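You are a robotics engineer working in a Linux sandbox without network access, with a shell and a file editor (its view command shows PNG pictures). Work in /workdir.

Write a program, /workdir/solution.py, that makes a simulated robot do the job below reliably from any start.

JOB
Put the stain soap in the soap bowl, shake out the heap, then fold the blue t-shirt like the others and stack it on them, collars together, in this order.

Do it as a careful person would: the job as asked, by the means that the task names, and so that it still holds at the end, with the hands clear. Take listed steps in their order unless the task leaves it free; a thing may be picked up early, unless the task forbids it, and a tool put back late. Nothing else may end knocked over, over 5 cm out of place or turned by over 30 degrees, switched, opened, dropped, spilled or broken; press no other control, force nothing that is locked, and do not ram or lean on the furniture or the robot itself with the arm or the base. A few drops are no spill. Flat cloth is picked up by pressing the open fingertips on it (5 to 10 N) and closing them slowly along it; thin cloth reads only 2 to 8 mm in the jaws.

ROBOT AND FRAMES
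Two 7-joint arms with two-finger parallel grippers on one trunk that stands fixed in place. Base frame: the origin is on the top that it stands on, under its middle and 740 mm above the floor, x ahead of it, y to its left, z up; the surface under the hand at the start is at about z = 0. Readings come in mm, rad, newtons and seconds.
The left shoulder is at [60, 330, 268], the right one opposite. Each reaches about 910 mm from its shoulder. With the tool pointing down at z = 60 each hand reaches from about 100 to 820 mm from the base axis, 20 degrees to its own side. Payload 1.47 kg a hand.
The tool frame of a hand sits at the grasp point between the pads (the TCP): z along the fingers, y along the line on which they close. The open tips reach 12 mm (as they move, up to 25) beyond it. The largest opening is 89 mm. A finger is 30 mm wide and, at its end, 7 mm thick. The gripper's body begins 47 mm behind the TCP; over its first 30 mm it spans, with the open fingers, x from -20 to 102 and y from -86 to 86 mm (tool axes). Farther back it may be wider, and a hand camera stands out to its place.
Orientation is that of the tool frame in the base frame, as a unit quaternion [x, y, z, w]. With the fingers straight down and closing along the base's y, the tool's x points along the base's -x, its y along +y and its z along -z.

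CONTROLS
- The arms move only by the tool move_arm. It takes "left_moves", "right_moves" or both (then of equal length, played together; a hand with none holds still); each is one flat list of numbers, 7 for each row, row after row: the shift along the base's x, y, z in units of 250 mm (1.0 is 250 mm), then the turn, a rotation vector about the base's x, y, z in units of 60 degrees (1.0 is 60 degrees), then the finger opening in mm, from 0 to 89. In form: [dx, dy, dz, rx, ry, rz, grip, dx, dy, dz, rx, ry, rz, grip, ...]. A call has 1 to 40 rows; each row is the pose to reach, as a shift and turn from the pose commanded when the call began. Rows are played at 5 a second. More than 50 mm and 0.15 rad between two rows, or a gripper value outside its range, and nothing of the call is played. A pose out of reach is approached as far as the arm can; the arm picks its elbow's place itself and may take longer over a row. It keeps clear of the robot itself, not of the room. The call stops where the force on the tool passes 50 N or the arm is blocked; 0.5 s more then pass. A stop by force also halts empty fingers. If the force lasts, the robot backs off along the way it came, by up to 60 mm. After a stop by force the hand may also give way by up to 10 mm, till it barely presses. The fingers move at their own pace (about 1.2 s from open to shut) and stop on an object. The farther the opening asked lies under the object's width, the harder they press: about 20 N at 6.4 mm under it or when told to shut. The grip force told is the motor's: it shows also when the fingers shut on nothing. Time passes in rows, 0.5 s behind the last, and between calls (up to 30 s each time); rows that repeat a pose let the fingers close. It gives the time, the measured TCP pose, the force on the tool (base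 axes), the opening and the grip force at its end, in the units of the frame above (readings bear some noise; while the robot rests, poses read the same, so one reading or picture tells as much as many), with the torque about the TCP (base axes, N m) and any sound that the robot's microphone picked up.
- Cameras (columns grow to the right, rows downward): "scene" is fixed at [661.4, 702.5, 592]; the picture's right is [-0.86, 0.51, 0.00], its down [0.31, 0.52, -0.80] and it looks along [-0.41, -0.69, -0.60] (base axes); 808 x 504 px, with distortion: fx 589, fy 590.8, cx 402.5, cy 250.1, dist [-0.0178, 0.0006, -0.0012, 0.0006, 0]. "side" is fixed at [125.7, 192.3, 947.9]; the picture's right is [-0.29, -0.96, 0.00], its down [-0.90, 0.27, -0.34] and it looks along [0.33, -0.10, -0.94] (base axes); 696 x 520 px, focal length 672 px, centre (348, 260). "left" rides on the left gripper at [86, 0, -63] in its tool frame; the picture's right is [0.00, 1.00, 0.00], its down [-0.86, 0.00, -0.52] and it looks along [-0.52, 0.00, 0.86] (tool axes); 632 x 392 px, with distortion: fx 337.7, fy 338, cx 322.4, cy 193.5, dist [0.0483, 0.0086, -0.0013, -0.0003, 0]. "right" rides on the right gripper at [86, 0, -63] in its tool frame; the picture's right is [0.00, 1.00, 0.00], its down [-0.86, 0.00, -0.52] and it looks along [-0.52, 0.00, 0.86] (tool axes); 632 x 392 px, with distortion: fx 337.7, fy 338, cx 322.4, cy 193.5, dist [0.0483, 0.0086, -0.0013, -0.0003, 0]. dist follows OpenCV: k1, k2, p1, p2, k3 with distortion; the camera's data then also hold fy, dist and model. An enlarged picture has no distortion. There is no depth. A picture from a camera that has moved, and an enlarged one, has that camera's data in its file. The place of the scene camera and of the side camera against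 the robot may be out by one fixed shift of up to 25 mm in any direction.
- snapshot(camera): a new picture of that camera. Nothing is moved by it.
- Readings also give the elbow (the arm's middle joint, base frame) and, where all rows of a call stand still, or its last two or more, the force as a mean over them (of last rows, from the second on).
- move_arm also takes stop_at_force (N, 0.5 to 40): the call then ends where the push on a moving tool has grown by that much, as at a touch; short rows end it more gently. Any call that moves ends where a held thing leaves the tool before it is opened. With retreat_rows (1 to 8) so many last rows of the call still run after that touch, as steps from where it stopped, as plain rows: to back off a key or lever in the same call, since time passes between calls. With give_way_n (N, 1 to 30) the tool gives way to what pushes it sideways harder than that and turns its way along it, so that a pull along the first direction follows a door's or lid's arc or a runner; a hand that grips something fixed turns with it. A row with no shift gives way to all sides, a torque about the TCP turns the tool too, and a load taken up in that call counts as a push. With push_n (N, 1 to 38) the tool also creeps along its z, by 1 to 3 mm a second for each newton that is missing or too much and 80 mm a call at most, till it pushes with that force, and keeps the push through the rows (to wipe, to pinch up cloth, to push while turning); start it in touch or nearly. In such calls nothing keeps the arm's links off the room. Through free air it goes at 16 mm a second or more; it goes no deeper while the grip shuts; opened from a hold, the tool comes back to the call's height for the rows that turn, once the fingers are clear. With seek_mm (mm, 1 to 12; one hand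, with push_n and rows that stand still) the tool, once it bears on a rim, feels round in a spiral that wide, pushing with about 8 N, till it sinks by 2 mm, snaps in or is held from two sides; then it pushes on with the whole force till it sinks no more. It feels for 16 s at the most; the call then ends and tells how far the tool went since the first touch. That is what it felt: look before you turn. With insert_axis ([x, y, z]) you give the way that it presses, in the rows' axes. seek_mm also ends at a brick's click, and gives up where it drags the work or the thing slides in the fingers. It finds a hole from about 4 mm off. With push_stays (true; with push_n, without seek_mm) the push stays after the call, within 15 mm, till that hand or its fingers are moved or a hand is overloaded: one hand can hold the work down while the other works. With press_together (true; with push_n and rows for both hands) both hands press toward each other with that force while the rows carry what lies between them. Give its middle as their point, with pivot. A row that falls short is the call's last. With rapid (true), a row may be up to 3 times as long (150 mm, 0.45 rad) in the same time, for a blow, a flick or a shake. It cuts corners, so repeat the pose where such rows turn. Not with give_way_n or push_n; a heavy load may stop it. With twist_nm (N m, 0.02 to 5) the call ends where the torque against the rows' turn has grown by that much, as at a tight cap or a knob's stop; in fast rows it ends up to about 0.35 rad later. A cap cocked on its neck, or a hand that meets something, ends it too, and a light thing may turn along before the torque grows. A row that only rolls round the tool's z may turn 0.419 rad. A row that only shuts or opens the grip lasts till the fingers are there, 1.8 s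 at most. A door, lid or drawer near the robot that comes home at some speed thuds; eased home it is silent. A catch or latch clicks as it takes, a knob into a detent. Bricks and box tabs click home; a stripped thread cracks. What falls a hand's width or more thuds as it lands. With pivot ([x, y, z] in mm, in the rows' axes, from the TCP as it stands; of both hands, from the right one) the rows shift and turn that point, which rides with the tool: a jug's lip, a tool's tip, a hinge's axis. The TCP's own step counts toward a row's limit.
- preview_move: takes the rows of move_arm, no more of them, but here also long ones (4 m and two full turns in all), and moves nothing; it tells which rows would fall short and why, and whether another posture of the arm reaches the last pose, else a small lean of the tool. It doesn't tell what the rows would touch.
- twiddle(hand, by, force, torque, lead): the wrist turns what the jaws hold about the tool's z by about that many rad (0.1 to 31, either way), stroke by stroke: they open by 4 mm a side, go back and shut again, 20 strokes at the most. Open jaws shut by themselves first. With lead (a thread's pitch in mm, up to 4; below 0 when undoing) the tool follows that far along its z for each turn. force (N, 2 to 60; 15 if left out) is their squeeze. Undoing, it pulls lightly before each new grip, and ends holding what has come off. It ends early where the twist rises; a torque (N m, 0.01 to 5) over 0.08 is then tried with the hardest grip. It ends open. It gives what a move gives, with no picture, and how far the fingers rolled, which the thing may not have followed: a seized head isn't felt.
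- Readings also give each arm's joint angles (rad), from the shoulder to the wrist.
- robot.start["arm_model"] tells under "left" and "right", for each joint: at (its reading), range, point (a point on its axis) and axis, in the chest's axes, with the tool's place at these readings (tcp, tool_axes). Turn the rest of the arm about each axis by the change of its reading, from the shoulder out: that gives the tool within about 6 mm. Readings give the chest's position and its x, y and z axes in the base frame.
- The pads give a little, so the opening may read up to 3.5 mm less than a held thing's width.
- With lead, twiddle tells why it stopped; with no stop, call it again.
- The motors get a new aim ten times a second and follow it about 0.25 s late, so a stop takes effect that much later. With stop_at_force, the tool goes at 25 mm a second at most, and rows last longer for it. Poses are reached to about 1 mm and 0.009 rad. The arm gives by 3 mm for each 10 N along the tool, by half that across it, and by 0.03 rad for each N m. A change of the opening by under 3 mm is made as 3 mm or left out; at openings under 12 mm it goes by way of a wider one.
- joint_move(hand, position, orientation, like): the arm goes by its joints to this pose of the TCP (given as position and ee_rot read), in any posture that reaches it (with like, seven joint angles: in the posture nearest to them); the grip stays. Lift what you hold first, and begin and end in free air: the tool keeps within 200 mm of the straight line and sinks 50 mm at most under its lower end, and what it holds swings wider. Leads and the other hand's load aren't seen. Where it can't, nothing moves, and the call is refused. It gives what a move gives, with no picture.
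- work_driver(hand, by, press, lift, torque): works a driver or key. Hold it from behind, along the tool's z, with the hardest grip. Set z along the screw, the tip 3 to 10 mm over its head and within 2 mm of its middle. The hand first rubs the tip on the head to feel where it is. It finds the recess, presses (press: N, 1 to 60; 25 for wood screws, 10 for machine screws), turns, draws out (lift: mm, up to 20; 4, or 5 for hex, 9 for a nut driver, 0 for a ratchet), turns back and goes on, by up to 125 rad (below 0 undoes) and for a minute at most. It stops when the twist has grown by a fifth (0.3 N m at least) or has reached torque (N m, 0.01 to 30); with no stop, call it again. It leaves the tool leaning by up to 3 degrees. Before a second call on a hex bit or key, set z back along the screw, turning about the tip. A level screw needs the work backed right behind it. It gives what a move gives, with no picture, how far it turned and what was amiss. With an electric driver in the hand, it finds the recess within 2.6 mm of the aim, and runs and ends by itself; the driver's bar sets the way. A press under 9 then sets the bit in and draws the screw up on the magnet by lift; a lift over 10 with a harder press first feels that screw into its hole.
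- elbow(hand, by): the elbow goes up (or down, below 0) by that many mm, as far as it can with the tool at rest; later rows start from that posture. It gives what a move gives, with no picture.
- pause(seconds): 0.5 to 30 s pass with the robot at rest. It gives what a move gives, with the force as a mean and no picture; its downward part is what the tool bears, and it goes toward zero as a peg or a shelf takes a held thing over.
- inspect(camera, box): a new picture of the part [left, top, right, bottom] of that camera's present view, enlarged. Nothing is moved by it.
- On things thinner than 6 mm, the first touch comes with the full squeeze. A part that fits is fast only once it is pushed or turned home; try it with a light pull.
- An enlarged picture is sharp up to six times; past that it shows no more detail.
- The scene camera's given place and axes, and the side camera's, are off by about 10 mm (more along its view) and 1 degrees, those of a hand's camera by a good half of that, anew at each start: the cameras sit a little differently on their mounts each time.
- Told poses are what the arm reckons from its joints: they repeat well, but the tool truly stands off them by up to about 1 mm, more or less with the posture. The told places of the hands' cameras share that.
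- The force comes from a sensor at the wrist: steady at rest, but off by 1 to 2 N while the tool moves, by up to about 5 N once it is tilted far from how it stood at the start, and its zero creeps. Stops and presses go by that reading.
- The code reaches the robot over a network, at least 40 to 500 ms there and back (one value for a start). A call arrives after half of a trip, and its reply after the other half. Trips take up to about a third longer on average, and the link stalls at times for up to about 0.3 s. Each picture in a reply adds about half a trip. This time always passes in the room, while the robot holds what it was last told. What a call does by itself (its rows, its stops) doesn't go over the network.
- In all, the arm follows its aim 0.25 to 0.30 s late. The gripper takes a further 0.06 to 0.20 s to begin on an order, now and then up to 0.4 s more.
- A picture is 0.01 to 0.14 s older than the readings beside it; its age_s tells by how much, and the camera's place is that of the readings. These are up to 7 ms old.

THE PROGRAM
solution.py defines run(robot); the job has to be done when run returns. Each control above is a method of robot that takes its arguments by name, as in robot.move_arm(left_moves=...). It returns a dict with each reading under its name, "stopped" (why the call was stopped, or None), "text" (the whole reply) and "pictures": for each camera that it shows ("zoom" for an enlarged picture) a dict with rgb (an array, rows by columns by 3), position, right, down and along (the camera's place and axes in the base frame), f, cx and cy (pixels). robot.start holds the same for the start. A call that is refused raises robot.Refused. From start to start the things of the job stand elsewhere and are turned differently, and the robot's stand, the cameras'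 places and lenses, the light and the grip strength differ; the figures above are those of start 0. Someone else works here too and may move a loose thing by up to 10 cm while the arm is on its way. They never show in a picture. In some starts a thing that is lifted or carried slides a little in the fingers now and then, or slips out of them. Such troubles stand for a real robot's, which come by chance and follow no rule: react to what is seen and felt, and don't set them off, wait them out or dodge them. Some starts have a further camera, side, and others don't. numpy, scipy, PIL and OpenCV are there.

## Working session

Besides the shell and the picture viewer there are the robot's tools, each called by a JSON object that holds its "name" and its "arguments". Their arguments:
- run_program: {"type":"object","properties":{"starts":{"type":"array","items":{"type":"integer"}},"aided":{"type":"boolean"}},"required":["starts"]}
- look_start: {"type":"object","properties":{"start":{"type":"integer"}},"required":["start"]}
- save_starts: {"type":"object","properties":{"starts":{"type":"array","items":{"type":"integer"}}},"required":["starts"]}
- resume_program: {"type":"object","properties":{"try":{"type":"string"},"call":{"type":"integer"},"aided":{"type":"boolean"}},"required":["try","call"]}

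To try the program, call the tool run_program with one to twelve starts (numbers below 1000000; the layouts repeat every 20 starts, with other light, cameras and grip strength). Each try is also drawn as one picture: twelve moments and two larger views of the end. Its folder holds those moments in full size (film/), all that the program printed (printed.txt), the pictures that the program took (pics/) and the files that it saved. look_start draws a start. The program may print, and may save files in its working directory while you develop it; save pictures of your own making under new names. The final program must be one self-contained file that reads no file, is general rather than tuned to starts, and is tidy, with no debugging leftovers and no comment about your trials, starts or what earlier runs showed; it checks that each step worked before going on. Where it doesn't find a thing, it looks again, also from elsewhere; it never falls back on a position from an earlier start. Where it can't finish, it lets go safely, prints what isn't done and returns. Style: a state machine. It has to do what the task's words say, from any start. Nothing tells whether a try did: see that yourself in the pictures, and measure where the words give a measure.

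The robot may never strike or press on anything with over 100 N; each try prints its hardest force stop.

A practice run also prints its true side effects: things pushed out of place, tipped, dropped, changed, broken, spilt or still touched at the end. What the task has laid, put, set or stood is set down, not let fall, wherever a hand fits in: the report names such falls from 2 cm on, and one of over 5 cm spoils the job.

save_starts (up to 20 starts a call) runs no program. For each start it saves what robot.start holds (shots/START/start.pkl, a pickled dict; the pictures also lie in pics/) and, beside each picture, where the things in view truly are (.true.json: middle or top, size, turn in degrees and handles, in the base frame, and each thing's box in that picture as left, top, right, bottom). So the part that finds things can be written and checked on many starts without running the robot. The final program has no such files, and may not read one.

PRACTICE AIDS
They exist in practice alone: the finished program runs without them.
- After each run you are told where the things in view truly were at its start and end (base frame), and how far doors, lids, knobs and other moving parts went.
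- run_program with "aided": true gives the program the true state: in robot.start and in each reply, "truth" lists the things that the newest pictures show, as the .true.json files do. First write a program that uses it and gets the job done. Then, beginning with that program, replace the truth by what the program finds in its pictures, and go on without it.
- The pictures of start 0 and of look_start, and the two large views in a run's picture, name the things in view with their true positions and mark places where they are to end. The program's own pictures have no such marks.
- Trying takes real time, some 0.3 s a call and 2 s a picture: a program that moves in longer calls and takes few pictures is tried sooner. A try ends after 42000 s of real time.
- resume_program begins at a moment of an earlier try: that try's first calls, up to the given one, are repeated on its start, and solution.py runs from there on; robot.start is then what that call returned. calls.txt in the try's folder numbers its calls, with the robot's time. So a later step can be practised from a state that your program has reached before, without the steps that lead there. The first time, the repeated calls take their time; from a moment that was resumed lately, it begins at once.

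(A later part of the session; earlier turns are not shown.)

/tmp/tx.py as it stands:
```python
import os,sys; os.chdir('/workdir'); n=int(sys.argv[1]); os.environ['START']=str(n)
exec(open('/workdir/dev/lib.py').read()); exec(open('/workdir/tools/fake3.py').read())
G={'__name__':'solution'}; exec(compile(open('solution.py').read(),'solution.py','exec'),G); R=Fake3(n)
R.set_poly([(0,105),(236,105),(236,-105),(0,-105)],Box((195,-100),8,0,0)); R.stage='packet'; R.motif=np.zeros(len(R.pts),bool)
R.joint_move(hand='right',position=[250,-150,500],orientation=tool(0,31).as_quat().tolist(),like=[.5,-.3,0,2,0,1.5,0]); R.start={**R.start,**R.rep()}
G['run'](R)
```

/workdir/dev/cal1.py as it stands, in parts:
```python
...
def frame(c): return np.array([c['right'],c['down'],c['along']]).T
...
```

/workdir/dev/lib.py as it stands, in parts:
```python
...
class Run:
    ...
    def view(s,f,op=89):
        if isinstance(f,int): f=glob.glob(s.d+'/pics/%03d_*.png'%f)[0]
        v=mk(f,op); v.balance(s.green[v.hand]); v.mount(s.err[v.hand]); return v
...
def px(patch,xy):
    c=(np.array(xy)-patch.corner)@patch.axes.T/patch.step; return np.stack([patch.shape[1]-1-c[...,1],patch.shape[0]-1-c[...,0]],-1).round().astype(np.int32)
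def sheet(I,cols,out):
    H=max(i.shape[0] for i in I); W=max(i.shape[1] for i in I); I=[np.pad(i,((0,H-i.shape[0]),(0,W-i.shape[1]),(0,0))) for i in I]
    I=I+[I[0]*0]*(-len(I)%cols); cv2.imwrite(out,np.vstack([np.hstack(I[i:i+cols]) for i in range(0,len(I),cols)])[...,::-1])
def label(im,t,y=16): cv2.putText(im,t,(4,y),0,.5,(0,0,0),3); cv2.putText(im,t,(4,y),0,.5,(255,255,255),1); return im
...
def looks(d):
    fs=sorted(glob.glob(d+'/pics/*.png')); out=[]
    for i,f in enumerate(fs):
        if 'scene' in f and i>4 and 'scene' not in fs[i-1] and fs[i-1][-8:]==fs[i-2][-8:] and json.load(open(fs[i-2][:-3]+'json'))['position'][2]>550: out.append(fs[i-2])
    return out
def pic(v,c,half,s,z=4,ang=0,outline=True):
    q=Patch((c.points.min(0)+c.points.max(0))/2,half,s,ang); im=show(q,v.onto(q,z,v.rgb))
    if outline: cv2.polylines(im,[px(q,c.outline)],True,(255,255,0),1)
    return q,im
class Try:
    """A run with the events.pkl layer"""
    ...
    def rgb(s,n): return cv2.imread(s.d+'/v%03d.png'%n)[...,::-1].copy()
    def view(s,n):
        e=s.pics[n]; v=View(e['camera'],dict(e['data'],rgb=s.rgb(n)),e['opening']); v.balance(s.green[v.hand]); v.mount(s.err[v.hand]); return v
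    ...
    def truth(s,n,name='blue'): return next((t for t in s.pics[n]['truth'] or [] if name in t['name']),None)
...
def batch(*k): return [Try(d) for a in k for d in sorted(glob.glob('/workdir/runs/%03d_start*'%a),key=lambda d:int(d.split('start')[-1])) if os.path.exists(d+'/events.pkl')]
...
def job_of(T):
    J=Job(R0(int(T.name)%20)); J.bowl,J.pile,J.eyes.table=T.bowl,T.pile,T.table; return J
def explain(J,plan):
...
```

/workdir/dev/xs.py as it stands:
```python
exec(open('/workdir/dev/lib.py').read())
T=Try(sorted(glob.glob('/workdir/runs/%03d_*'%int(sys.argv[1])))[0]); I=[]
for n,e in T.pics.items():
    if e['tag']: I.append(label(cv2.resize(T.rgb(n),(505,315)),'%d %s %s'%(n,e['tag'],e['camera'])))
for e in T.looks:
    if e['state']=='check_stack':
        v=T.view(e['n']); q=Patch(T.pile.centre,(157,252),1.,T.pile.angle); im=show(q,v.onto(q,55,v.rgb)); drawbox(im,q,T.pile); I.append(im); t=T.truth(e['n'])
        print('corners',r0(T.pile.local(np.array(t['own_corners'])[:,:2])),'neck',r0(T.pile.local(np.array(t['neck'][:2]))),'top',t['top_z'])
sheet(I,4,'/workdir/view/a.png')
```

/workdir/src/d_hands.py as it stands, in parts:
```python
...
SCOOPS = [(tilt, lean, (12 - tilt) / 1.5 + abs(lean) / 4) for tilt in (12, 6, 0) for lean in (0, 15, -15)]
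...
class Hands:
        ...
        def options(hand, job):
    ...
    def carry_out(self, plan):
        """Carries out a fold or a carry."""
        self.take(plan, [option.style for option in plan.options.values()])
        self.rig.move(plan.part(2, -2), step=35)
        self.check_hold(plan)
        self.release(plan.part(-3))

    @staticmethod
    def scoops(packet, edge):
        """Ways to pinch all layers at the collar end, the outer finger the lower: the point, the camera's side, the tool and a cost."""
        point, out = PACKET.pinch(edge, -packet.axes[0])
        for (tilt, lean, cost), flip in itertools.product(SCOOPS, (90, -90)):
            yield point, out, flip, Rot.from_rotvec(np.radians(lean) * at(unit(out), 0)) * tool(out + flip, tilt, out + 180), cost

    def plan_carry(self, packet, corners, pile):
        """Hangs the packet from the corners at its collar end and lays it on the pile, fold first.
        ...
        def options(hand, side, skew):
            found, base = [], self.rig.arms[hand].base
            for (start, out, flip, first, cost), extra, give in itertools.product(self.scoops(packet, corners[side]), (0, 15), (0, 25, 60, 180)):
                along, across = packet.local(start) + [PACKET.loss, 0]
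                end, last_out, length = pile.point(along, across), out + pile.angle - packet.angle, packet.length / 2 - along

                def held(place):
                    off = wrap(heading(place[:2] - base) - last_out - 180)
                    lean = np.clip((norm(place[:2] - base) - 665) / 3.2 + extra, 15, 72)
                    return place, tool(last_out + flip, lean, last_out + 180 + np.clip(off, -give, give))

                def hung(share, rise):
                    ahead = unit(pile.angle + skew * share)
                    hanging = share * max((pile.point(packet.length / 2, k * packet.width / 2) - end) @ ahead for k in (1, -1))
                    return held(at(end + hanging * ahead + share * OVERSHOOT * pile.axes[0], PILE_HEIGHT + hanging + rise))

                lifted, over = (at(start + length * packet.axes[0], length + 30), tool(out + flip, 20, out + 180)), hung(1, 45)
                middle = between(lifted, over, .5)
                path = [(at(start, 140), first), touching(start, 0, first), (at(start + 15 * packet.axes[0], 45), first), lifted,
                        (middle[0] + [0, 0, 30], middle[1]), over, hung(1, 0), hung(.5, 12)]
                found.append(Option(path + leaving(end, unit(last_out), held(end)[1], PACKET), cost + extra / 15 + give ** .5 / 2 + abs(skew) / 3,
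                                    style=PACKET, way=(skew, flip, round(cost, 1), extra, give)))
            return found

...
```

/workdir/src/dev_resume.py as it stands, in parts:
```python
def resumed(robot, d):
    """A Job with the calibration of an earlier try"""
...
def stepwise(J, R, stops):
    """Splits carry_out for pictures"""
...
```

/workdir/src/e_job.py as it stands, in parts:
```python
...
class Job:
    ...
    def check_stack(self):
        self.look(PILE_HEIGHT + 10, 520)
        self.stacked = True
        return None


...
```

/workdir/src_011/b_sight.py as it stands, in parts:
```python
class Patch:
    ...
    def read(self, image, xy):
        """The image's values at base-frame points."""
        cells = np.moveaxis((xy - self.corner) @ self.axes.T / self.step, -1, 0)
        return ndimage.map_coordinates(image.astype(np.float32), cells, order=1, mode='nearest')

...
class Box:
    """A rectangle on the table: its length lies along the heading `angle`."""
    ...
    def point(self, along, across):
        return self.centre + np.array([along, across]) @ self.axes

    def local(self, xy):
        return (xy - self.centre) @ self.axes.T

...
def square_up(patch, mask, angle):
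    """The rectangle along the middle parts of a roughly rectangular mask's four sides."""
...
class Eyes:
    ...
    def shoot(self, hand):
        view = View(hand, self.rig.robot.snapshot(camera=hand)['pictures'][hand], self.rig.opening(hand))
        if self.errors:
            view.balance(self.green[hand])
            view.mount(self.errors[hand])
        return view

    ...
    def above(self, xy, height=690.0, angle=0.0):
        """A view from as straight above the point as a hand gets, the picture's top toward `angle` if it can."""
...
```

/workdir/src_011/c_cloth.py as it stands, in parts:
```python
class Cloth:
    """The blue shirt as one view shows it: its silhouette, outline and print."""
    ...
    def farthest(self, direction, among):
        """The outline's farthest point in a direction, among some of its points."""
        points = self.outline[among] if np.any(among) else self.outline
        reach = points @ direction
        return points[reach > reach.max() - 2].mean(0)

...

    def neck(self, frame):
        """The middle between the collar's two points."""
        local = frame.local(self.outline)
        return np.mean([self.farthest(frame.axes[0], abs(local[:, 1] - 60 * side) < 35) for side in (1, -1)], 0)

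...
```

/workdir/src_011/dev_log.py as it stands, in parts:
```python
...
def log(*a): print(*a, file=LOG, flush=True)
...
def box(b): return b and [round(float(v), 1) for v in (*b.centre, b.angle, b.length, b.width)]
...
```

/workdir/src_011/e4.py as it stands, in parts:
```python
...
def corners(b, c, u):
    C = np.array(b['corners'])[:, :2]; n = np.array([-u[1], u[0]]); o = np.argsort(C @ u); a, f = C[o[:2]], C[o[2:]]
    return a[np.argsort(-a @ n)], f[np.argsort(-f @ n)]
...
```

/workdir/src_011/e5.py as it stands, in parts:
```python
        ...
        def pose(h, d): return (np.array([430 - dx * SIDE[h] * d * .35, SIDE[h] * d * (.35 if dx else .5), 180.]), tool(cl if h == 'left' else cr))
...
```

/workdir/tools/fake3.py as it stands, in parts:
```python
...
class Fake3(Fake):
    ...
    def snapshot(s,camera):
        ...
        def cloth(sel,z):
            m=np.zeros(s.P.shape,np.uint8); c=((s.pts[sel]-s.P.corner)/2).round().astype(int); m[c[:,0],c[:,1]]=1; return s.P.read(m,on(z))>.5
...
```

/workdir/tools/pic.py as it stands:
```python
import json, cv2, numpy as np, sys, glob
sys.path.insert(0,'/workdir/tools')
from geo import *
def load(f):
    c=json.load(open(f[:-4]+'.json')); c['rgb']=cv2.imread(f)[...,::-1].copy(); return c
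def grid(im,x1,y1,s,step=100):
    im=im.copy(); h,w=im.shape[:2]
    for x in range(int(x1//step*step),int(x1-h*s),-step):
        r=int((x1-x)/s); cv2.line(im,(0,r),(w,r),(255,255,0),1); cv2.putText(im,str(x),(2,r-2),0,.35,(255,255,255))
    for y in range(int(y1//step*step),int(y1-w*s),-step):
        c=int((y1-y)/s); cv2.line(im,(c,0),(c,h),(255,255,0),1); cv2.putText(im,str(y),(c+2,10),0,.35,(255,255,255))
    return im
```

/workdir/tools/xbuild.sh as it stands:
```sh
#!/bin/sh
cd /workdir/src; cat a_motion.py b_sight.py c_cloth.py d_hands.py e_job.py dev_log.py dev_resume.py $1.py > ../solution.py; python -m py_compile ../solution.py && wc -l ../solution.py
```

```bash
cd /workdir; python - <<'E'
s=open('src/d_hands.py').read()
s=s.replace("def scoops(packet, edge):","def scoops(packet, edge, flip):").replace("for (tilt, lean, cost), flip in itertools.product(SCOOPS, (90, -90)):\n            yield point","for tilt, lean, cost in SCOOPS:\n            yield point")
s=s.replace("self.scoops(packet, corners[side])","self.scoops(packet, corners[side], -90 * side)")
open('src/d_hands.py','w').write(s)
E
(python dev/t_carry.py 0 1 3 4 5 6 7 8 9 10 > /tmp/a.txt &  python dev/t_carry.py 11 13 14 15 16 17 18 19 2 12 > /tmp/b.txt; wait); cat /tmp/a.txt /tmp/b.txt
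cat > /tmp/ex.py <<'E'
exec(open('/workdir/dev/lib.py').read())
for T in sorted(batch(9,10),key=lambda T:int(T.name)%20):
    i=int(T.name)%20
    if str(i) not in sys.argv[1:]: continue
    J=job_of(T); P=Box((310,-20),0,236,215) if i not in(2,12) else Box((410,-90),90,236,215)
    p=J.hands.plan_carry(P,{s:P.point(-118,s*76) for s in(1,-1)},T.pile); print(i,p.cost); explain(J,p)
E
python /tmp/ex.py 3 2
```

```text
0 1s [482, -266, -11] cost 23 {'l': ((0, -90, 4.0, 0, 0), [613, -214, 237]), 'r': ((0, 90, 4.0, 0, 0), [584, -363, 237])}
1 1s [520, -167, -3] cost 21 {'l': ((0, -90, 4.0, 15, 0), [642, -97, 237]), 'r': ((0, 90, 4.0, 0, 0), [634, -249, 237])}
3 1s [521, -513, 6] cost 43 {'l': ((16, -90, 4.0, 0, 180), [619, -372, 238]), 'r': ((16, 90, 4.0, 0, 0), [673, -507, 280])}
4 1s [477, -320, -18] cost 26 {'l': ((0, -90, 4.0, 0, 0), [613, -285, 237]), 'r': ((0, 90, 4.0, 0, 0), [565, -429, 237])}
5 1s [492, -532, 23] cost 72 {'l': ((0, -90, 3.8, 0, 180), [571, -416, 237]), 'r': ((0, 90, 4.0, 0, 0), [630, -556, 237])}
6 1s [478, -395, -11] cost 29 {'l': ((0, -90, 4.0, 0, 60), [609, -343, 237]), 'r': ((0, 90, 4.0, 0, 0), [579, -493, 237])}
7 1s [431, -472, 20] cost 57 {'l': ((0, -90, 4.0, 15, 180), [516, -360, 237]), 'r': ((0, 90, 4.0, 0, 0), [567, -503, 237])}
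8 1s [481, -516, -13] cost 56 {'l': ((24, -90, 4.0, 15, 60), [610, -388, 233]), 'r': ((24, 90, 4.0, 0, 0), [637, -524, 295])}
9 1s [479, -443, -18] cost 39 {'l': ((8, -90, 4.0, 0, 60), [624, -382, 239]), 'r': ((8, 90, 4.0, 0, 0), [597, -530, 261])}
10 1s [485, -384, 7] cost 25 {'l': ((0, -90, 4.0, 0, 60), [593, -295, 237]), 'r': ((0, 90, 4.0, 0, 0), [611, -445, 237])}
2 1s [801, 226, 87] cost 117 {'l': ((16, 90, 4.0, 0, 60), [819, 377, 280]), 'r': ((16, -90, 4.0, 15, 60), [677, 344, 238])}
11 1s [513, -505, 11] cost 37 {'l': ((8, -90, 4.0, 0, 180), [608, -380, 239]), 'r': ((8, 90, 4.0, 0, 0), [658, -522, 261])}
12 1s [835, 186, 98] cost 128 {'l': ((8, 90, 4.0, 0, 180), [861, 330, 261]), 'r': ((8, -90, 4.0, 15, 60), [716, 289, 239])}
13 1s [476, -526, -6] cost 44 {'l': ((24, -90, 4.0, 0, 60), [590, -383, 233]), 'r': ((24, 90, 4.0, 0, 0), [632, -515, 295])}
14 1s [436, -477, -11] cost 34 {'l': ((8, -90, 4.0, 0, 60), [572, -398, 239]), 'r': ((8, 90, 4.0, 0, 0), [564, -549, 261])}
15 1s [508, -482, 14] cost 32 {'l': ((0, -90, 4.0, 0, 180), [603, -380, 237]), 'r': ((0, 90, 4.0, 0, 0), [641, -527, 237])}
16 1s [508, -198, -20] cost 20 {'l': ((0, -90, 4.0, 0, 0), [645, -168, 237]), 'r': ((0, 90, 4.0, 0, 0), [592, -311, 237])}
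17 1s [510, -367, -15] cost 30 {'l': ((0, -90, 4.0, 0, 60), [644, -325, 237]), 'r': ((0, 90, 4.0, 0, 0), [603, -472, 237])}
18 1s [446, -241, 28] cost 288 {'l': ((0, -90, 3.8, 0, 180), [514, -118, 237]), 'r': ((0, 90, 8.0, 0, 0), [586, -252, 237])}
19 1s [509, -407, -14] cost 32 {'l': ((0, -90, 4.0, 0, 60), [642, -362, 237]), 'r': ((0, 90, 4.0, 0, 0), [605, -509, 237])}
2 117.2201262193436
left strain [6.6] own 13.2 (16, 90, 4.0, 0, 60)
    0 [486, -180, 140] [0.9, 0.88, 0.0, 0.91, -0.07, 1.44, 0.91] [0.0] [2.8]
    1 [486, -180, 1] [0.9, 1.01, -0.0, 1.09, -0.07, 1.13, 0.93] [0.0] [2.8]
    2 [486, -165, 45] [0.88, 0.89, -0.0, 1.17, -0.07, 1.16, 0.91] [0.0] [2.8]
    3 [486, 16, 226] [0.8, 0.41, -0.05, 1.44, -0.23, 1.54, 0.79] [0.0] [2.8]
    4 [653, 196, 305] [0.47, 0.34, -0.13, 1.39, -0.33, 1.31, 0.39] [0.0] [2.8]
    5 [819, 377, 325] [0.09, 0.69, -0.15, 0.92, -0.15, 1.07, -0.02] [0.0] [2.8]
    6 [819, 377, 280] [0.1, 0.66, -0.16, 1.1, -0.16, 0.93, 0.01] [0.0] [2.8]
    7 [863, 253, 163] [0.37, 0.86, -0.3, 1.21, -0.52, 0.53, 0.56] [0.0] [2.8]
    8 [873, 144, 79] [0.55, 1.17, -0.42, 0.97, -0.68, 0.55, 0.95] [0.0] [2.8]
    9 [870, 99, 82] [0.57, 1.26, -0.4, 0.78, -0.63, 0.68, 0.91] [0.0] [6.6]
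    10 [870, 99, 175] [0.58, 1.12, -0.37, 0.79, -0.58, 0.77, 0.78] [0.0] [6.6]
right strain [18.7] own 14.2 (16, -90, 4.0, 15, 60)
    0 [334, -180, 140] [0.44, -0.51, -0.0, 2.72, 0.12, 0.89, -2.78] [0.0] [1.9]
    1 [334, -180, 1] [0.51, -0.06, -0.02, 2.85, 0.3, 0.31, -2.94] [0.0] [5.7]
    2 [334, -165, 45] [0.51, -0.22, -0.0, 2.82, 0.19, 0.5, -2.8] [0.0] [5.7]
    3 [334, 16, 226] [0.72, -0.3, 0.07, 2.38, 0.36, 0.85, -2.57] [0.0] [5.7]
    4 [505, 180, 285] [0.76, 0.19, 0.09, 1.94, 0.35, 0.26, -2.57] [0.0] [6.7]
    5 [677, 344, 283] [0.88, 1.12, -0.04, 0.83, 0.31, -0.06, -2.53] [0.0] [16.7]
    6 [677, 344, 238] [0.86, 1.18, 0.02, 0.83, 0.29, -0.14, -2.56] [0.0] [16.7]
    7 [712, 251, 152] [0.66, 1.16, 0.18, 1.17, 0.13, -0.44, -2.64] [0.0] [16.7]
    8 [721, 152, 81] [0.56, 1.05, 0.15, 1.47, 0.13, -0.48, -2.69] [0.0] [18.7]
    9 [719, 107, 84] [0.44, 0.97, 0.19, 1.63, 0.0, -0.54, -2.64] [0.0] [18.7]
    10 [719, 107, 175] [0.44, 0.76, 0.19, 1.71, 0.04, -0.41, -2.64] [0.0] [18.7]
gap [(30, 15, 16), (31, 15, 16), (30, 15, 16), (18, 13, 16), (59, 13, 16), (97, 12, 16), (98, 15, 21), (37, 15, 21), (3, 14, 17), (1, 14, 17), (-8, 14, 17)]
3 43.467467376600226
left strain [12.4] own 16.0 (16, -90, 4.0, 0, 180)
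    0 [220, 56, 140] [1.1, -0.49, 0.0, 2.71, -0.12, 0.88, 2.75] [0.0] [1.7]
    1 [220, 56, 1] [1.03, -0.04, 0.02, 2.83, -0.3, 0.31, 2.9] [0.0] [5.3]
    2 [235, 56, 45] [1.04, -0.2, 0.0, 2.8, -0.19, 0.49, 2.77] [0.0] [5.3]
    3 [416, 56, 226] [0.83, -0.28, -0.07, 2.35, -0.35, 0.84, 2.54] [0.0] [5.3]
    4 [517, -158, 285] [0.88, 0.16, -0.06, 1.97, -0.21, 0.27, 2.62] [0.0] [6.0]
    5 [619, -372, 283] [0.89, 1.01, -0.01, 1.03, -0.12, -0.15, 2.69] [0.0] [10.9]
    6 [619, -372, 238] [0.9, 1.08, -0.03, 1.03, -0.1, -0.23, 2.7] [0.0] [10.9]
    7 [532, -421, 152] [1.02, 1.19, -0.03, 1.06, -0.04, -0.32, 2.75] [0.0] [10.9]
    8 [436, -445, 80] [1.12, 1.18, -0.0, 1.18, -0.0, -0.29, 2.79] [0.0] [12.4]
    9 [391, -450, 83] [1.25, 1.12, -0.09, 1.29, 0.13, -0.34, 2.79] [0.0] [12.4]
    10 [391, -450, 175] [1.27, 0.92, -0.11, 1.37, 0.14, -0.22, 2.77] [0.0] [12.4]
right strain [5.4] own 9.3 (16, 90, 4.0, 0, 0)
    0 [220, -96, 140] [1.04, -0.65, 0.0, 2.81, -0.11, 0.93, 2.67] [0.0] [1.4]
    1 [220, -96, 1] [0.94, -0.15, 0.04, 2.95, -0.29, 0.29, 2.83] [0.0] [5.4]
    2 [235, -96, 45] [0.97, -0.33, 0.0, 2.92, -0.18, 0.5, 2.69] [0.0] [5.4]
    3 [416, -96, 226] [0.75, -0.37, -0.07, 2.44, -0.33, 0.83, 2.46] [0.0] [5.4]
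    4 [545, -302, 305] [0.46, -0.26, -0.36, 2.1, -0.13, 0.98, 1.67] [0.0] [5.4]
    5 [673, -507, 325] [0.08, 0.4, -0.54, 1.3, 0.34, 1.27, 1.0] [0.0] [5.4]
    6 [673, -507, 280] [0.1, 0.39, -0.54, 1.44, 0.35, 1.14, 0.98] [0.0] [5.4]
    7 [558, -570, 163] [0.04, 0.19, -0.57, 2.03, 0.37, 0.76, 0.72] [0.0] [5.4]
    8 [451, -597, 68] [-0.07, 0.15, -0.57, 2.38, 0.55, 0.5, 0.38] [0.0] [5.4]
    9 [407, -601, 71] [-0.11, 0.03, -0.6, 2.5, 0.46, 0.48, 0.36] [0.0] [5.4]
    10 [407, -601, 175] [-0.14, -0.23, -0.59, 2.4, 0.09, 0.76, 0.68] [0.0] [5.4]
gap [(52, 16, 16), (52, 16, 16), (52, 16, 16), (52, 16, 16), (118, 18, 18), (136, 24, 24), (136, 24, 24), (133, 24, 24), (128, 24, 18), (98, 14, 1), (97, 14, 3)]
```

```bash
cd /workdir; python - <<'E'
s=open('src/c_cloth.py').read()
s=s.replace('''    def neck(self, frame):''','''    def end(self, frame, across, way):
        """Where the cloth ends on a line along the frame, ahead (way 1) or behind (way -1)."""
        among = abs(frame.local(self.outline)[:, 1] - across) < 10
        return frame.point(frame.local(self.farthest(way * frame.axes[0], among))[0], across)

    def neck(self, frame):''')
open('src/c_cloth.py','w').write(s)
E
cat > src/x2.py <<'E'
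def experiment(robot):
    J, R = resumed(robot, '011_start63'); stepwise(J, R, (3,))
    R.state = 'stack'; cloth = J.cloth = Cloth(J.eyes.shoot('right' if J.rig.pose['right'][0][2] > J.rig.pose['left'][0][2] else 'left'), J.eyes.table, 20)
    packet = square_up(cloth.patch, cloth.mask, J.frame.angle)
    corners = {side: cloth.end(packet, side * 74, -1) for side in (1, -1)}
    log(box(packet), corners); plan = J.hands.plan_carry(packet, corners, J.pile); print(plan.cost, {h: o.way for h, o in plan.options.items()})
    J.hands.carry_out(plan); J.frame, J.shirt_at = J.pile, J.pile.centre; J.check_stack()
    R.tag = 'end'; J.eyes.above(J.pile.point(-150, 0), 260); R.snapshot(camera='scene')
E
sh tools/xbuild.sh x2; python /tmp/tx.py 63 2>&1 | tail -12 | cut -c1-250
```

```text
1371 ../solution.py
[318.1, -89.4, 7.9, 227.6, 202.9] {1: array([195.94758046, -31.66389165]), -1: array([ 215.78315887, -178.3297433 ])}
55.431374172971516 {'left': (24, -90, 11.8, 0, 180), 'right': (24, 90, 3.8, 0, 0)}
ways {'left': (24, -90, 11.8, 0, 180), 'right': (24, 90, 3.8, 0, 0)}
take cost 55.4 {'left': ([224, -28, 3], 98, 15, '->', [441, -445, 80], ''), 'right': ([244, -174, 4], -82, 19, '->', [455, -593, 68], '')}
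   fake: packet
STATE check_stack n 18 t 34.8 real 2 15:58:43
END real 2
```

{"name": "resume_program", "arguments": {"try": "011_start63", "call": 131, "aided": true}}

```text
start 63: the program ran to its end; ended at 339 s after 25 calls; force stops 0; side effects: none; picture: runs/013_start63/film.png
truly, at the start (base frame, mm): stain soap middle [445.0, -253.0, 13.0], turned -134.0 degrees; bowl top [241.0, 173.0, 5.0], turned 150.0 degrees; blue painting t-shirt middle [516.0, -132.0, 35.0], its own corners (two of the hem, then the upper outer ends) [[597.0, -136.0, 2.0], [521.0, -155.0, 1.0], [499.0, -34.0, 1.0], [578.0, -205.0, 3.0]], the middle of its top edge [423.0, -81.0, 2.0], 17% lying open; soap bowl middle [241.0, 173.0, 18.0], turned 150.0 degrees
truly, at the end (base frame, mm): stain soap middle [244.0, 174.0, 18.0], turned -135.0 degrees; bowl top [241.0, 173.0, 5.0], turned 150.0 degrees; blue painting t-shirt middle [492.0, -516.0, 55.0], its own corners (two of the hem, then the upper outer ends) [[383.0, -558.0, 11.0], [390.0, -517.0, 47.0], [522.0, -489.0, 61.0], [528.0, -536.0, 46.0]], the middle of its top edge [379.0, -513.0, 36.0], 26% lying open; folded red t-shirt middle [520.0, -512.0, 31.0], turned 97.0 degrees; folded yellow t-shirt middle [510.0, -514.0, 10.0], turned 96.0 degrees; small canvas middle [380.0, 570.0, 129.0], turned -3.0 degrees
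58.498007362264495 {'left': (24, -90, 11.8, 0, 180), 'right': (24, 90, 7.8, 0, 0)}
```

```bash
cd /workdir; cat runs/013_*/log.txt | cut -c1-200; python dev/xs.py 13
```

```text
  1 snapshot t 0.0 real 2 right  {'own_corners': [[182, -142, 13], [194, -102, 12], [314, -57, 23], [345, -109, 5]], 'neck': [186, -96, 18], 'lies_open': 0.29, 'top_z': 43.0}
[292.6, -85.4, 6.7, 232.9, 222.7] {1: array([166.88991437, -25.73639256]), -1: array([ 185.99726196, -172.50799615])}
ways {'left': (24, -90, 11.8, 0, 180), 'right': (24, 90, 7.8, 0, 0)}
take cost 58.5 {'left': ([195, -22, 3], 97, 15, '->', [436, -446, 80], ''), 'right': ([214, -169, 4], -83, 16, '->', [453, -593, 68], '')}
  2 joint_move t 292.6 real 13   R [326, -389, 404] 88.8 [-0.5, 0.6, -0.4]   | q [-0.2, -0.8, -0.0, 2.2, 0.0, 1.5, -0.0]
  3 move_arm t 294.3 real 6 1  L [326, 389, 404] 69.6 [-0.2, 0.2, -0.4] R [326, -389, 404] 70.0 [-0.3, 0.3, -0.3]   | q [-0.2, -0.8, -0.0, 2.2, 0.0, 1.5, -0.0] [-0.2, -0.8, -0.0, 2.2, 0.0, 1.5, -0.0]
  4 joint_move t 298.4 real 14   L [194, -16, 164] 69.6 [-0.2, 0.3, -0.1]   | q [1.1, -0.4, 0.1, 2.7, 0.2, 0.6, 2.7]
  5 joint_move t 302.4 real 12   R [210, -163, 163] 69.6 [0.1, 0.0, -0.4]   | q [1.0, -0.7, 0.0, 2.8, -0.2, 1.2, 2.6]
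  6 move_arm t 303.8 real 10 3  L [195, -17, 49] 69.6 [-0.1, 0.3, -0.3] R [211, -163, 49] 69.6 [-0.3, -0.1, -0.6]   | q [1.2, -0.0, 0.0, 2.8, 0.4, 0.1, 2.5] [0.9, -0.4, 0.1, 3.0, -0.3, 0.7, 2.7]
  7 move_arm t 308.6 real 126 9 {'push_n': 7} L [196, -23, 33] 6.8 [0.4, 0.6, 6.9] R [215, -165, 34] 9.2 [1.1, 2.0, 7.1]   | q [1.2, 0.1, 0.1, 2.8, 0.6, 0.1, 2.4] [0.9, -0.3, 0.1, 3.0, -0.4, 0.6, 2.8]
  8 snapshot t 0.0 real 12 left pinch {'own_corners': [[195, -142, 17], [189, -98, 21], [289, -62, 23], [321, -112, 5]], 'neck': [186, -92, 34], 'lies_open': 0.24, 'top_z': 53.0}
  9 snapshot t 0.0 real 19 right pinch {'own_corners': [[195, -142, 17], [189, -98, 21], [289, -62, 23], [321, -112, 5]], 'neck': [186, -92, 34], 'lies_open': 0.24, 'top_z': 53.0}
  10 move_arm t 312.3 real 113 10  L [378, 0, 243] 6.0 [-0.4, -1.1, -0.2] R [396, -150, 241] 8.4 [-0.4, 1.6, -1.4]   | q [0.8, -0.2, 0.1, 2.2, -0.4, 0.9, 2.8] [0.8, -0.5, -0.2, 2.6, -0.4, 0.8, 2.2]
  11 snapshot t 0.0 real 16 scene at3 {'own_corners': [[379, -123, 228], [386, -68, 231], [403, -45, 117], [391, -103, 103]], 'neck': [381, -64, 247], 'lies_open': 0.09, 'top_z': 269.0}
  12 snapshot t 0.0 real 18 left at3 {'own_corners': [[378, -123, 228], [386, -68, 231], [411, -44, 118], [401, -101, 102]], 'neck': [381, -64, 247], 'lies_open': 0.1, 'top_z': 269.0}
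  13 snapshot t 0.0 real 17 right at3 {'own_corners': [[378, -123, 228], [386, -68, 231], [411, -44, 118], [401, -101, 101]], 'neck': [381, -64, 247], 'lies_open': 0.1, 'top_z': 268.0}
  14 move_arm t 319.7 real 229 27  L [426, -426, 88] 5.2 [0.3, -2.2, -0.7] R [444, -596, 88] 8.4 [0.0, 2.6, 0.3]   | q [1.1, 1.2, 0.0, 1.2, 0.1, -0.3, 2.7] [0.2, 0.2, -0.9, 2.4, 0.7, 0.5, 0.3]
  15 snapshot t 0.0 real 9 left held {'own_corners': [[426, -569, 76], [421, -512, 85], [535, -480, 60], [547, -524, 46]], 'neck': [428, -508, 104], 'lies_open': 0.22, 'top_z': 116.0}
  16 snapshot t 0.0 real 11 right held {'own_corners': [[426, -569, 76], [422, -512, 85], [535, -480, 60], [547, -524, 46]], 'neck': [428, -508, 104], 'lies_open': 0.22, 'top_z': 116.0}
  17 move_arm t 323.7 real 75 7  L [380, -430, 183] 30.0 [-0.4, 0.2, 0.0] R [400, -602, 195] 33.6 [-0.3, 0.3, -0.6]   | q [1.3, 0.9, -0.1, 1.4, 0.3, -0.2, 2.6] [0.2, -0.3, -0.9, 2.4, -0.1, 0.8, 0.8]
STATE check_stack n 17 t 323.7 real 710 16:12:12
  18 joint_move t 327.8 real 40   L [325, 390, 404] 30.0 [0.3, 0.0, 0.0]   | q [-0.2, -0.8, -0.0, 2.2, 0.0, 1.5, -0.0]
  19 joint_move t 330.0 real 7   R [326, -389, 404] 33.6 [-0.1, -0.2, -0.6]   | q [-0.2, -0.8, -0.0, 2.2, 0.0, 1.5, -0.0]
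  20 move_arm t 331.9 real 7 1  R [326, -389, 404] 88.8 [-0.4, 0.4, -0.4]   | q [-0.2, -0.8, -0.0, 2.2, 0.0, 1.5, -0.0]
  21 joint_move t 334.4 real 9   R [479, -515, 422] 88.8 [-0.4, 0.4, -0.4]   | q [-0.5, -0.4, -0.0, 2.1, 0.4, 1.1, -0.8]
  22 snapshot t 0.0 real 2 right  {'own_corners': [[383, -558, 11], [390, -517, 47], [522, -489, 61], [528, -536, 46]], 'neck': [379, -513, 36], 'lies_open': 0.26, 'top_z': 95.0}
  23 joint_move t 337.7 real 11   R [331, -527, 162] 88.8 [-0.3, 0.6, -0.6]   | q [-0.7, -0.6, -0.0, 2.9, 0.7, 0.5, -1.3]
  24 snapshot t 0.0 real 2 right end {'own_corners': [[383, -558, 11], [390, -517, 47], [522, -489, 61], [528, -536, 46]], 'neck': [379, -513, 36], 'lies_open': 0.26, 'top_z': 95.0}
  25 snapshot t 0.0 real 3 scene end {'own_corners': [[383, -558, 11], [390, -517, 47], [522, -489, 61], [528, -536, 46]], 'neck': [379, -513, 36], 'lies_open': 0.26, 'top_z': 95.0}
END real 792
corners [[-142, -32], [-131, 8], [4, 22], [5, -25]] neck [-141, 13] top 95.0
```

View /workdir/view/a.png

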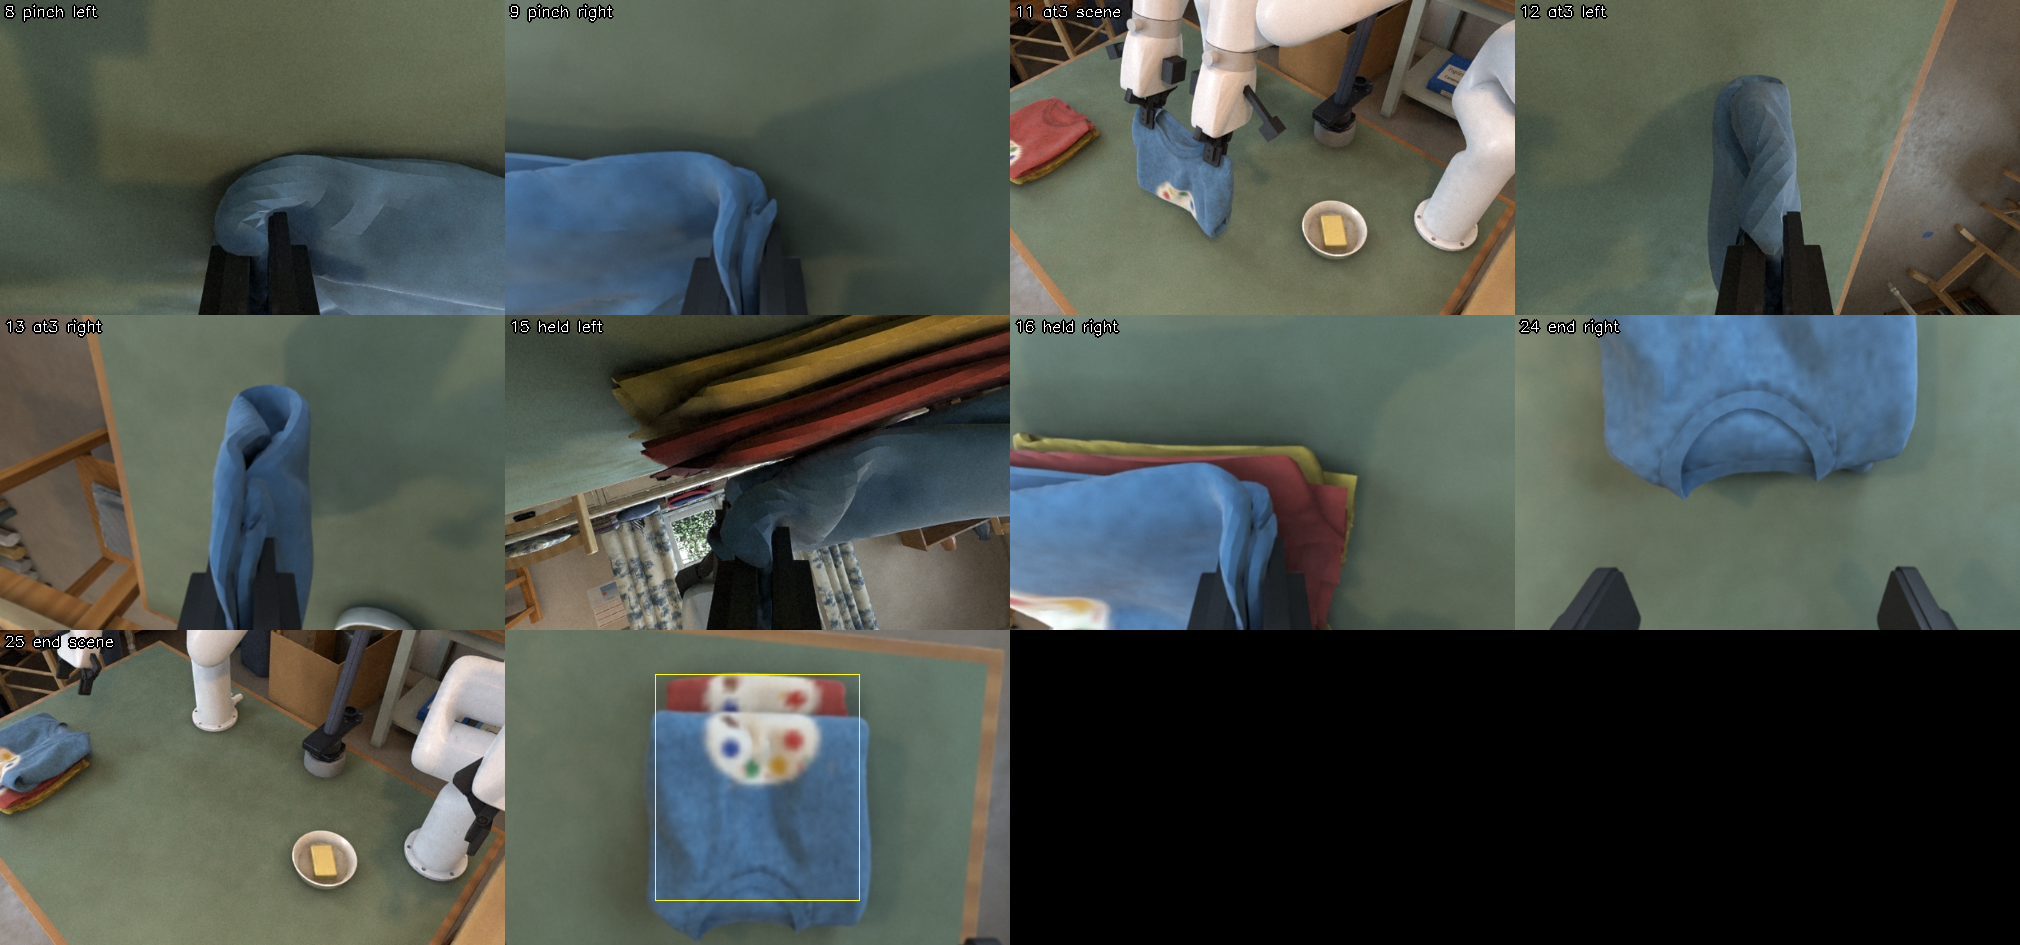

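```bash
cd /workdir; python - <<'E'
exec(open('/workdir/dev/lib.py').read())
T=Try(glob.glob('runs/013_*')[0]); print(T.truth(22)); print(T.truth(22,'red')); print(T.truth(1))
a=T.rgb(25)[110:310,0:200]; b=T.rgb(22)[60:330,170:470]
sheet([cv2.resize(a,None,fx=3.5,fy=3.5,interpolation=cv2.INTER_CUBIC),cv2.resize(b,None,fx=2.6,fy=2.6,interpolation=cv2.INTER_CUBIC)],2,'view/a.png')
E
ls runs/013_start63 runs/013_start63/film
```

```text
{'name': 'blue painting t-shirt', 'centre': [492.0, -516.0, 55.0], 'corners': [[384.0, -620.0, 4.0], [598.0, -606.0, 57.0], [575.0, -405.0, 74.0], [389.0, -414.0, 47.0]], 'top_z': 95.0, 'own_corners': [[383.0, -558.0, 11.0], [390.0, -517.0, 47.0], [522.0, -489.0, 61.0], [528.0, -536.0, 46.0]], 'lies_open': 0.26, 'neck': [379.0, -513.0, 36.0]}
{'name': 'folded red t-shirt', 'centre': [520.0, -512.0, 31.0], 'size': [215.0, 244.0, 21.0], 'yaw': 97.0, 'tilt': 0, 'foot_top_z': [21.0, 41.0]}
{'name': 'blue painting t-shirt', 'centre': [303.0, -88.0, 14.0], 'corners': [[187.0, -203.0, 13.0], [414.0, -176.0, 15.0], [393.0, 24.0, 24.0], [163.0, -22.0, 12.0]], 'top_z': 43.0, 'own_corners': [[182.0, -142.0, 13.0], [194.0, -102.0, 12.0], [314.0, -57.0, 23.0], [345.0, -109.0, 5.0]], 'lies_open': 0.29, 'neck': [186.0, -96.0, 18.0]}
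runs/013_start63:
calls.txt
events.pkl
film
film.png
log.txt
pics
printed.txt
solution.py
v001.png
v008.png
v009.png
v011.png
v012.png
v013.png
v015.png
v016.png
v022.png
v024.png
v025.png

runs/013_start63/film:
00_286s.png
01_286s.png
02_302s.png
03_302s.png
04_313s.png
05_313s.png
06_330s.png
07_330s.png
08_338s.png
09_338s.png
10_339s.png
11_339s.png
```

View /workdir/view/a.png

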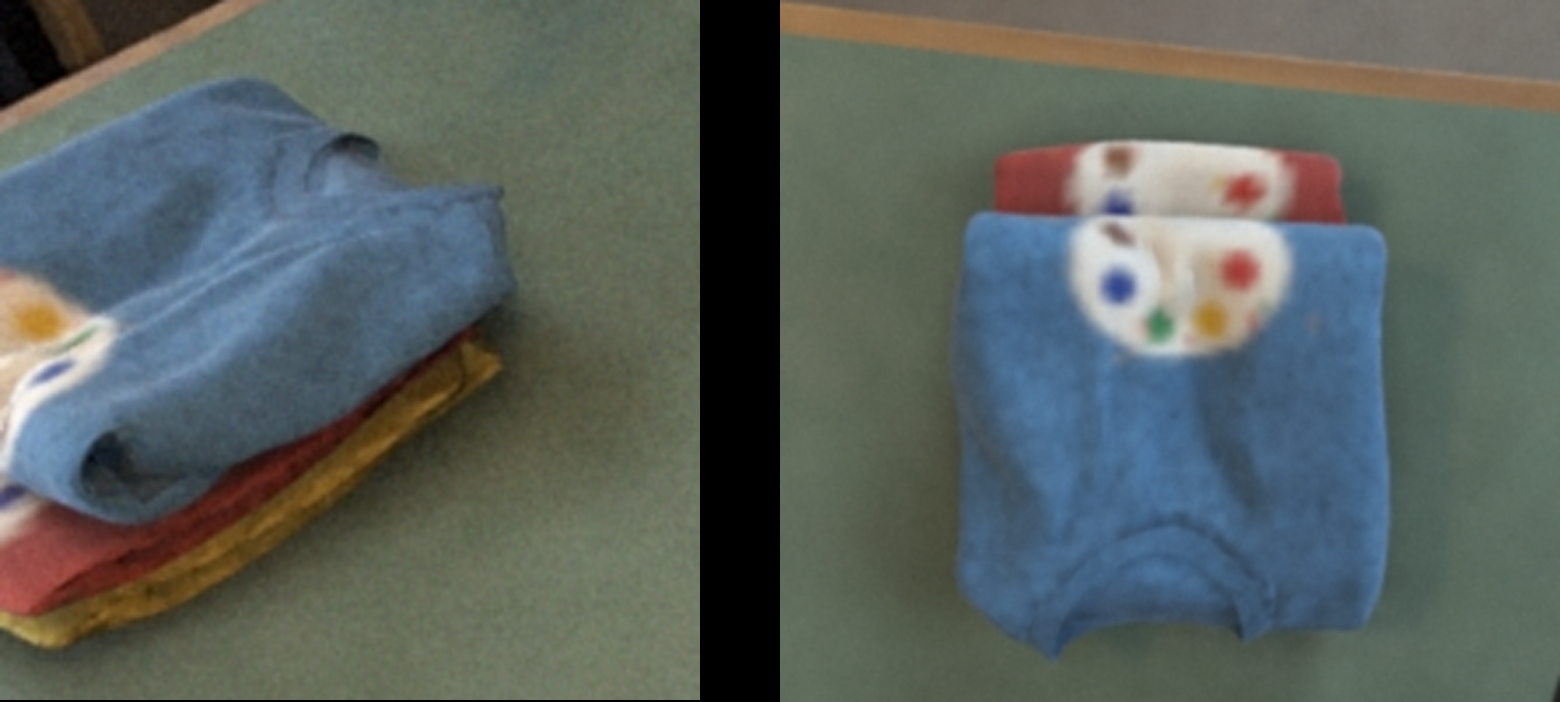

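```bash
cd /workdir; cat > dev/heaps.py <<'E'
exec(open('/workdir/dev/lib.py').read())
I=[]; cols=int(sys.argv[1])
for a in sys.argv[2:]:
    T=Try(a); J=[]
    for i,e in enumerate(T.looks):
        if e['state']!='size_up': continue
        v=T.view(e['n'])
        try: c=Cloth(v,T.table,e['z'])
        except Trouble: continue
        nxt=T.looks[i+1]['n'] if i+1<len(T.looks) else 1e9
        tk=[t for t in T.takes if e['n']<=t['n']<nxt]
        if J and not tk and J[-1][1] is None: continue
        half=190 if i==0 else 300
        q,im=pic(v,c,half,half/143,e['z'],outline=False); t=T.truth(e['n'])
        for k,p in enumerate(t['own_corners']): cv2.circle(im,tuple(px(q,p[:2]).tolist()),4,(255,0,0) if k<2 else (255,255,0),-1)
        cv2.circle(im,tuple(px(q,t['neck'][:2]).tolist()),4,(0,255,0),-1)
        for x in tk[:1]:
            for h,p in x['paths'].items():
                d=Rot.from_quat(p[1][1]).apply([0,1,0])[:2]*22
                cv2.line(im,*[tuple(px(q,p[1][0][:2]+s*d).tolist()) for s in(1,-1)],(255,255,255) if h=='left' else (255,0,255),2)
        J.append((label(im,'%s %d %s o%.2f'%(T.name,e['n'],tk[0]['state'] if tk else '-',t['lies_open'])),tk[0] if tk else None))
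    J=[j[0] for j in J][:cols]; I+=J+[J[0]*0]*(-len(J)%cols)
sheet(I,cols,'/workdir/view/a.png')
E
python dev/heaps.py 7 runs/011_start60 runs/011_start64 runs/011_start75 runs/011_start73 runs/011_start61
```

```text
(no output)
```

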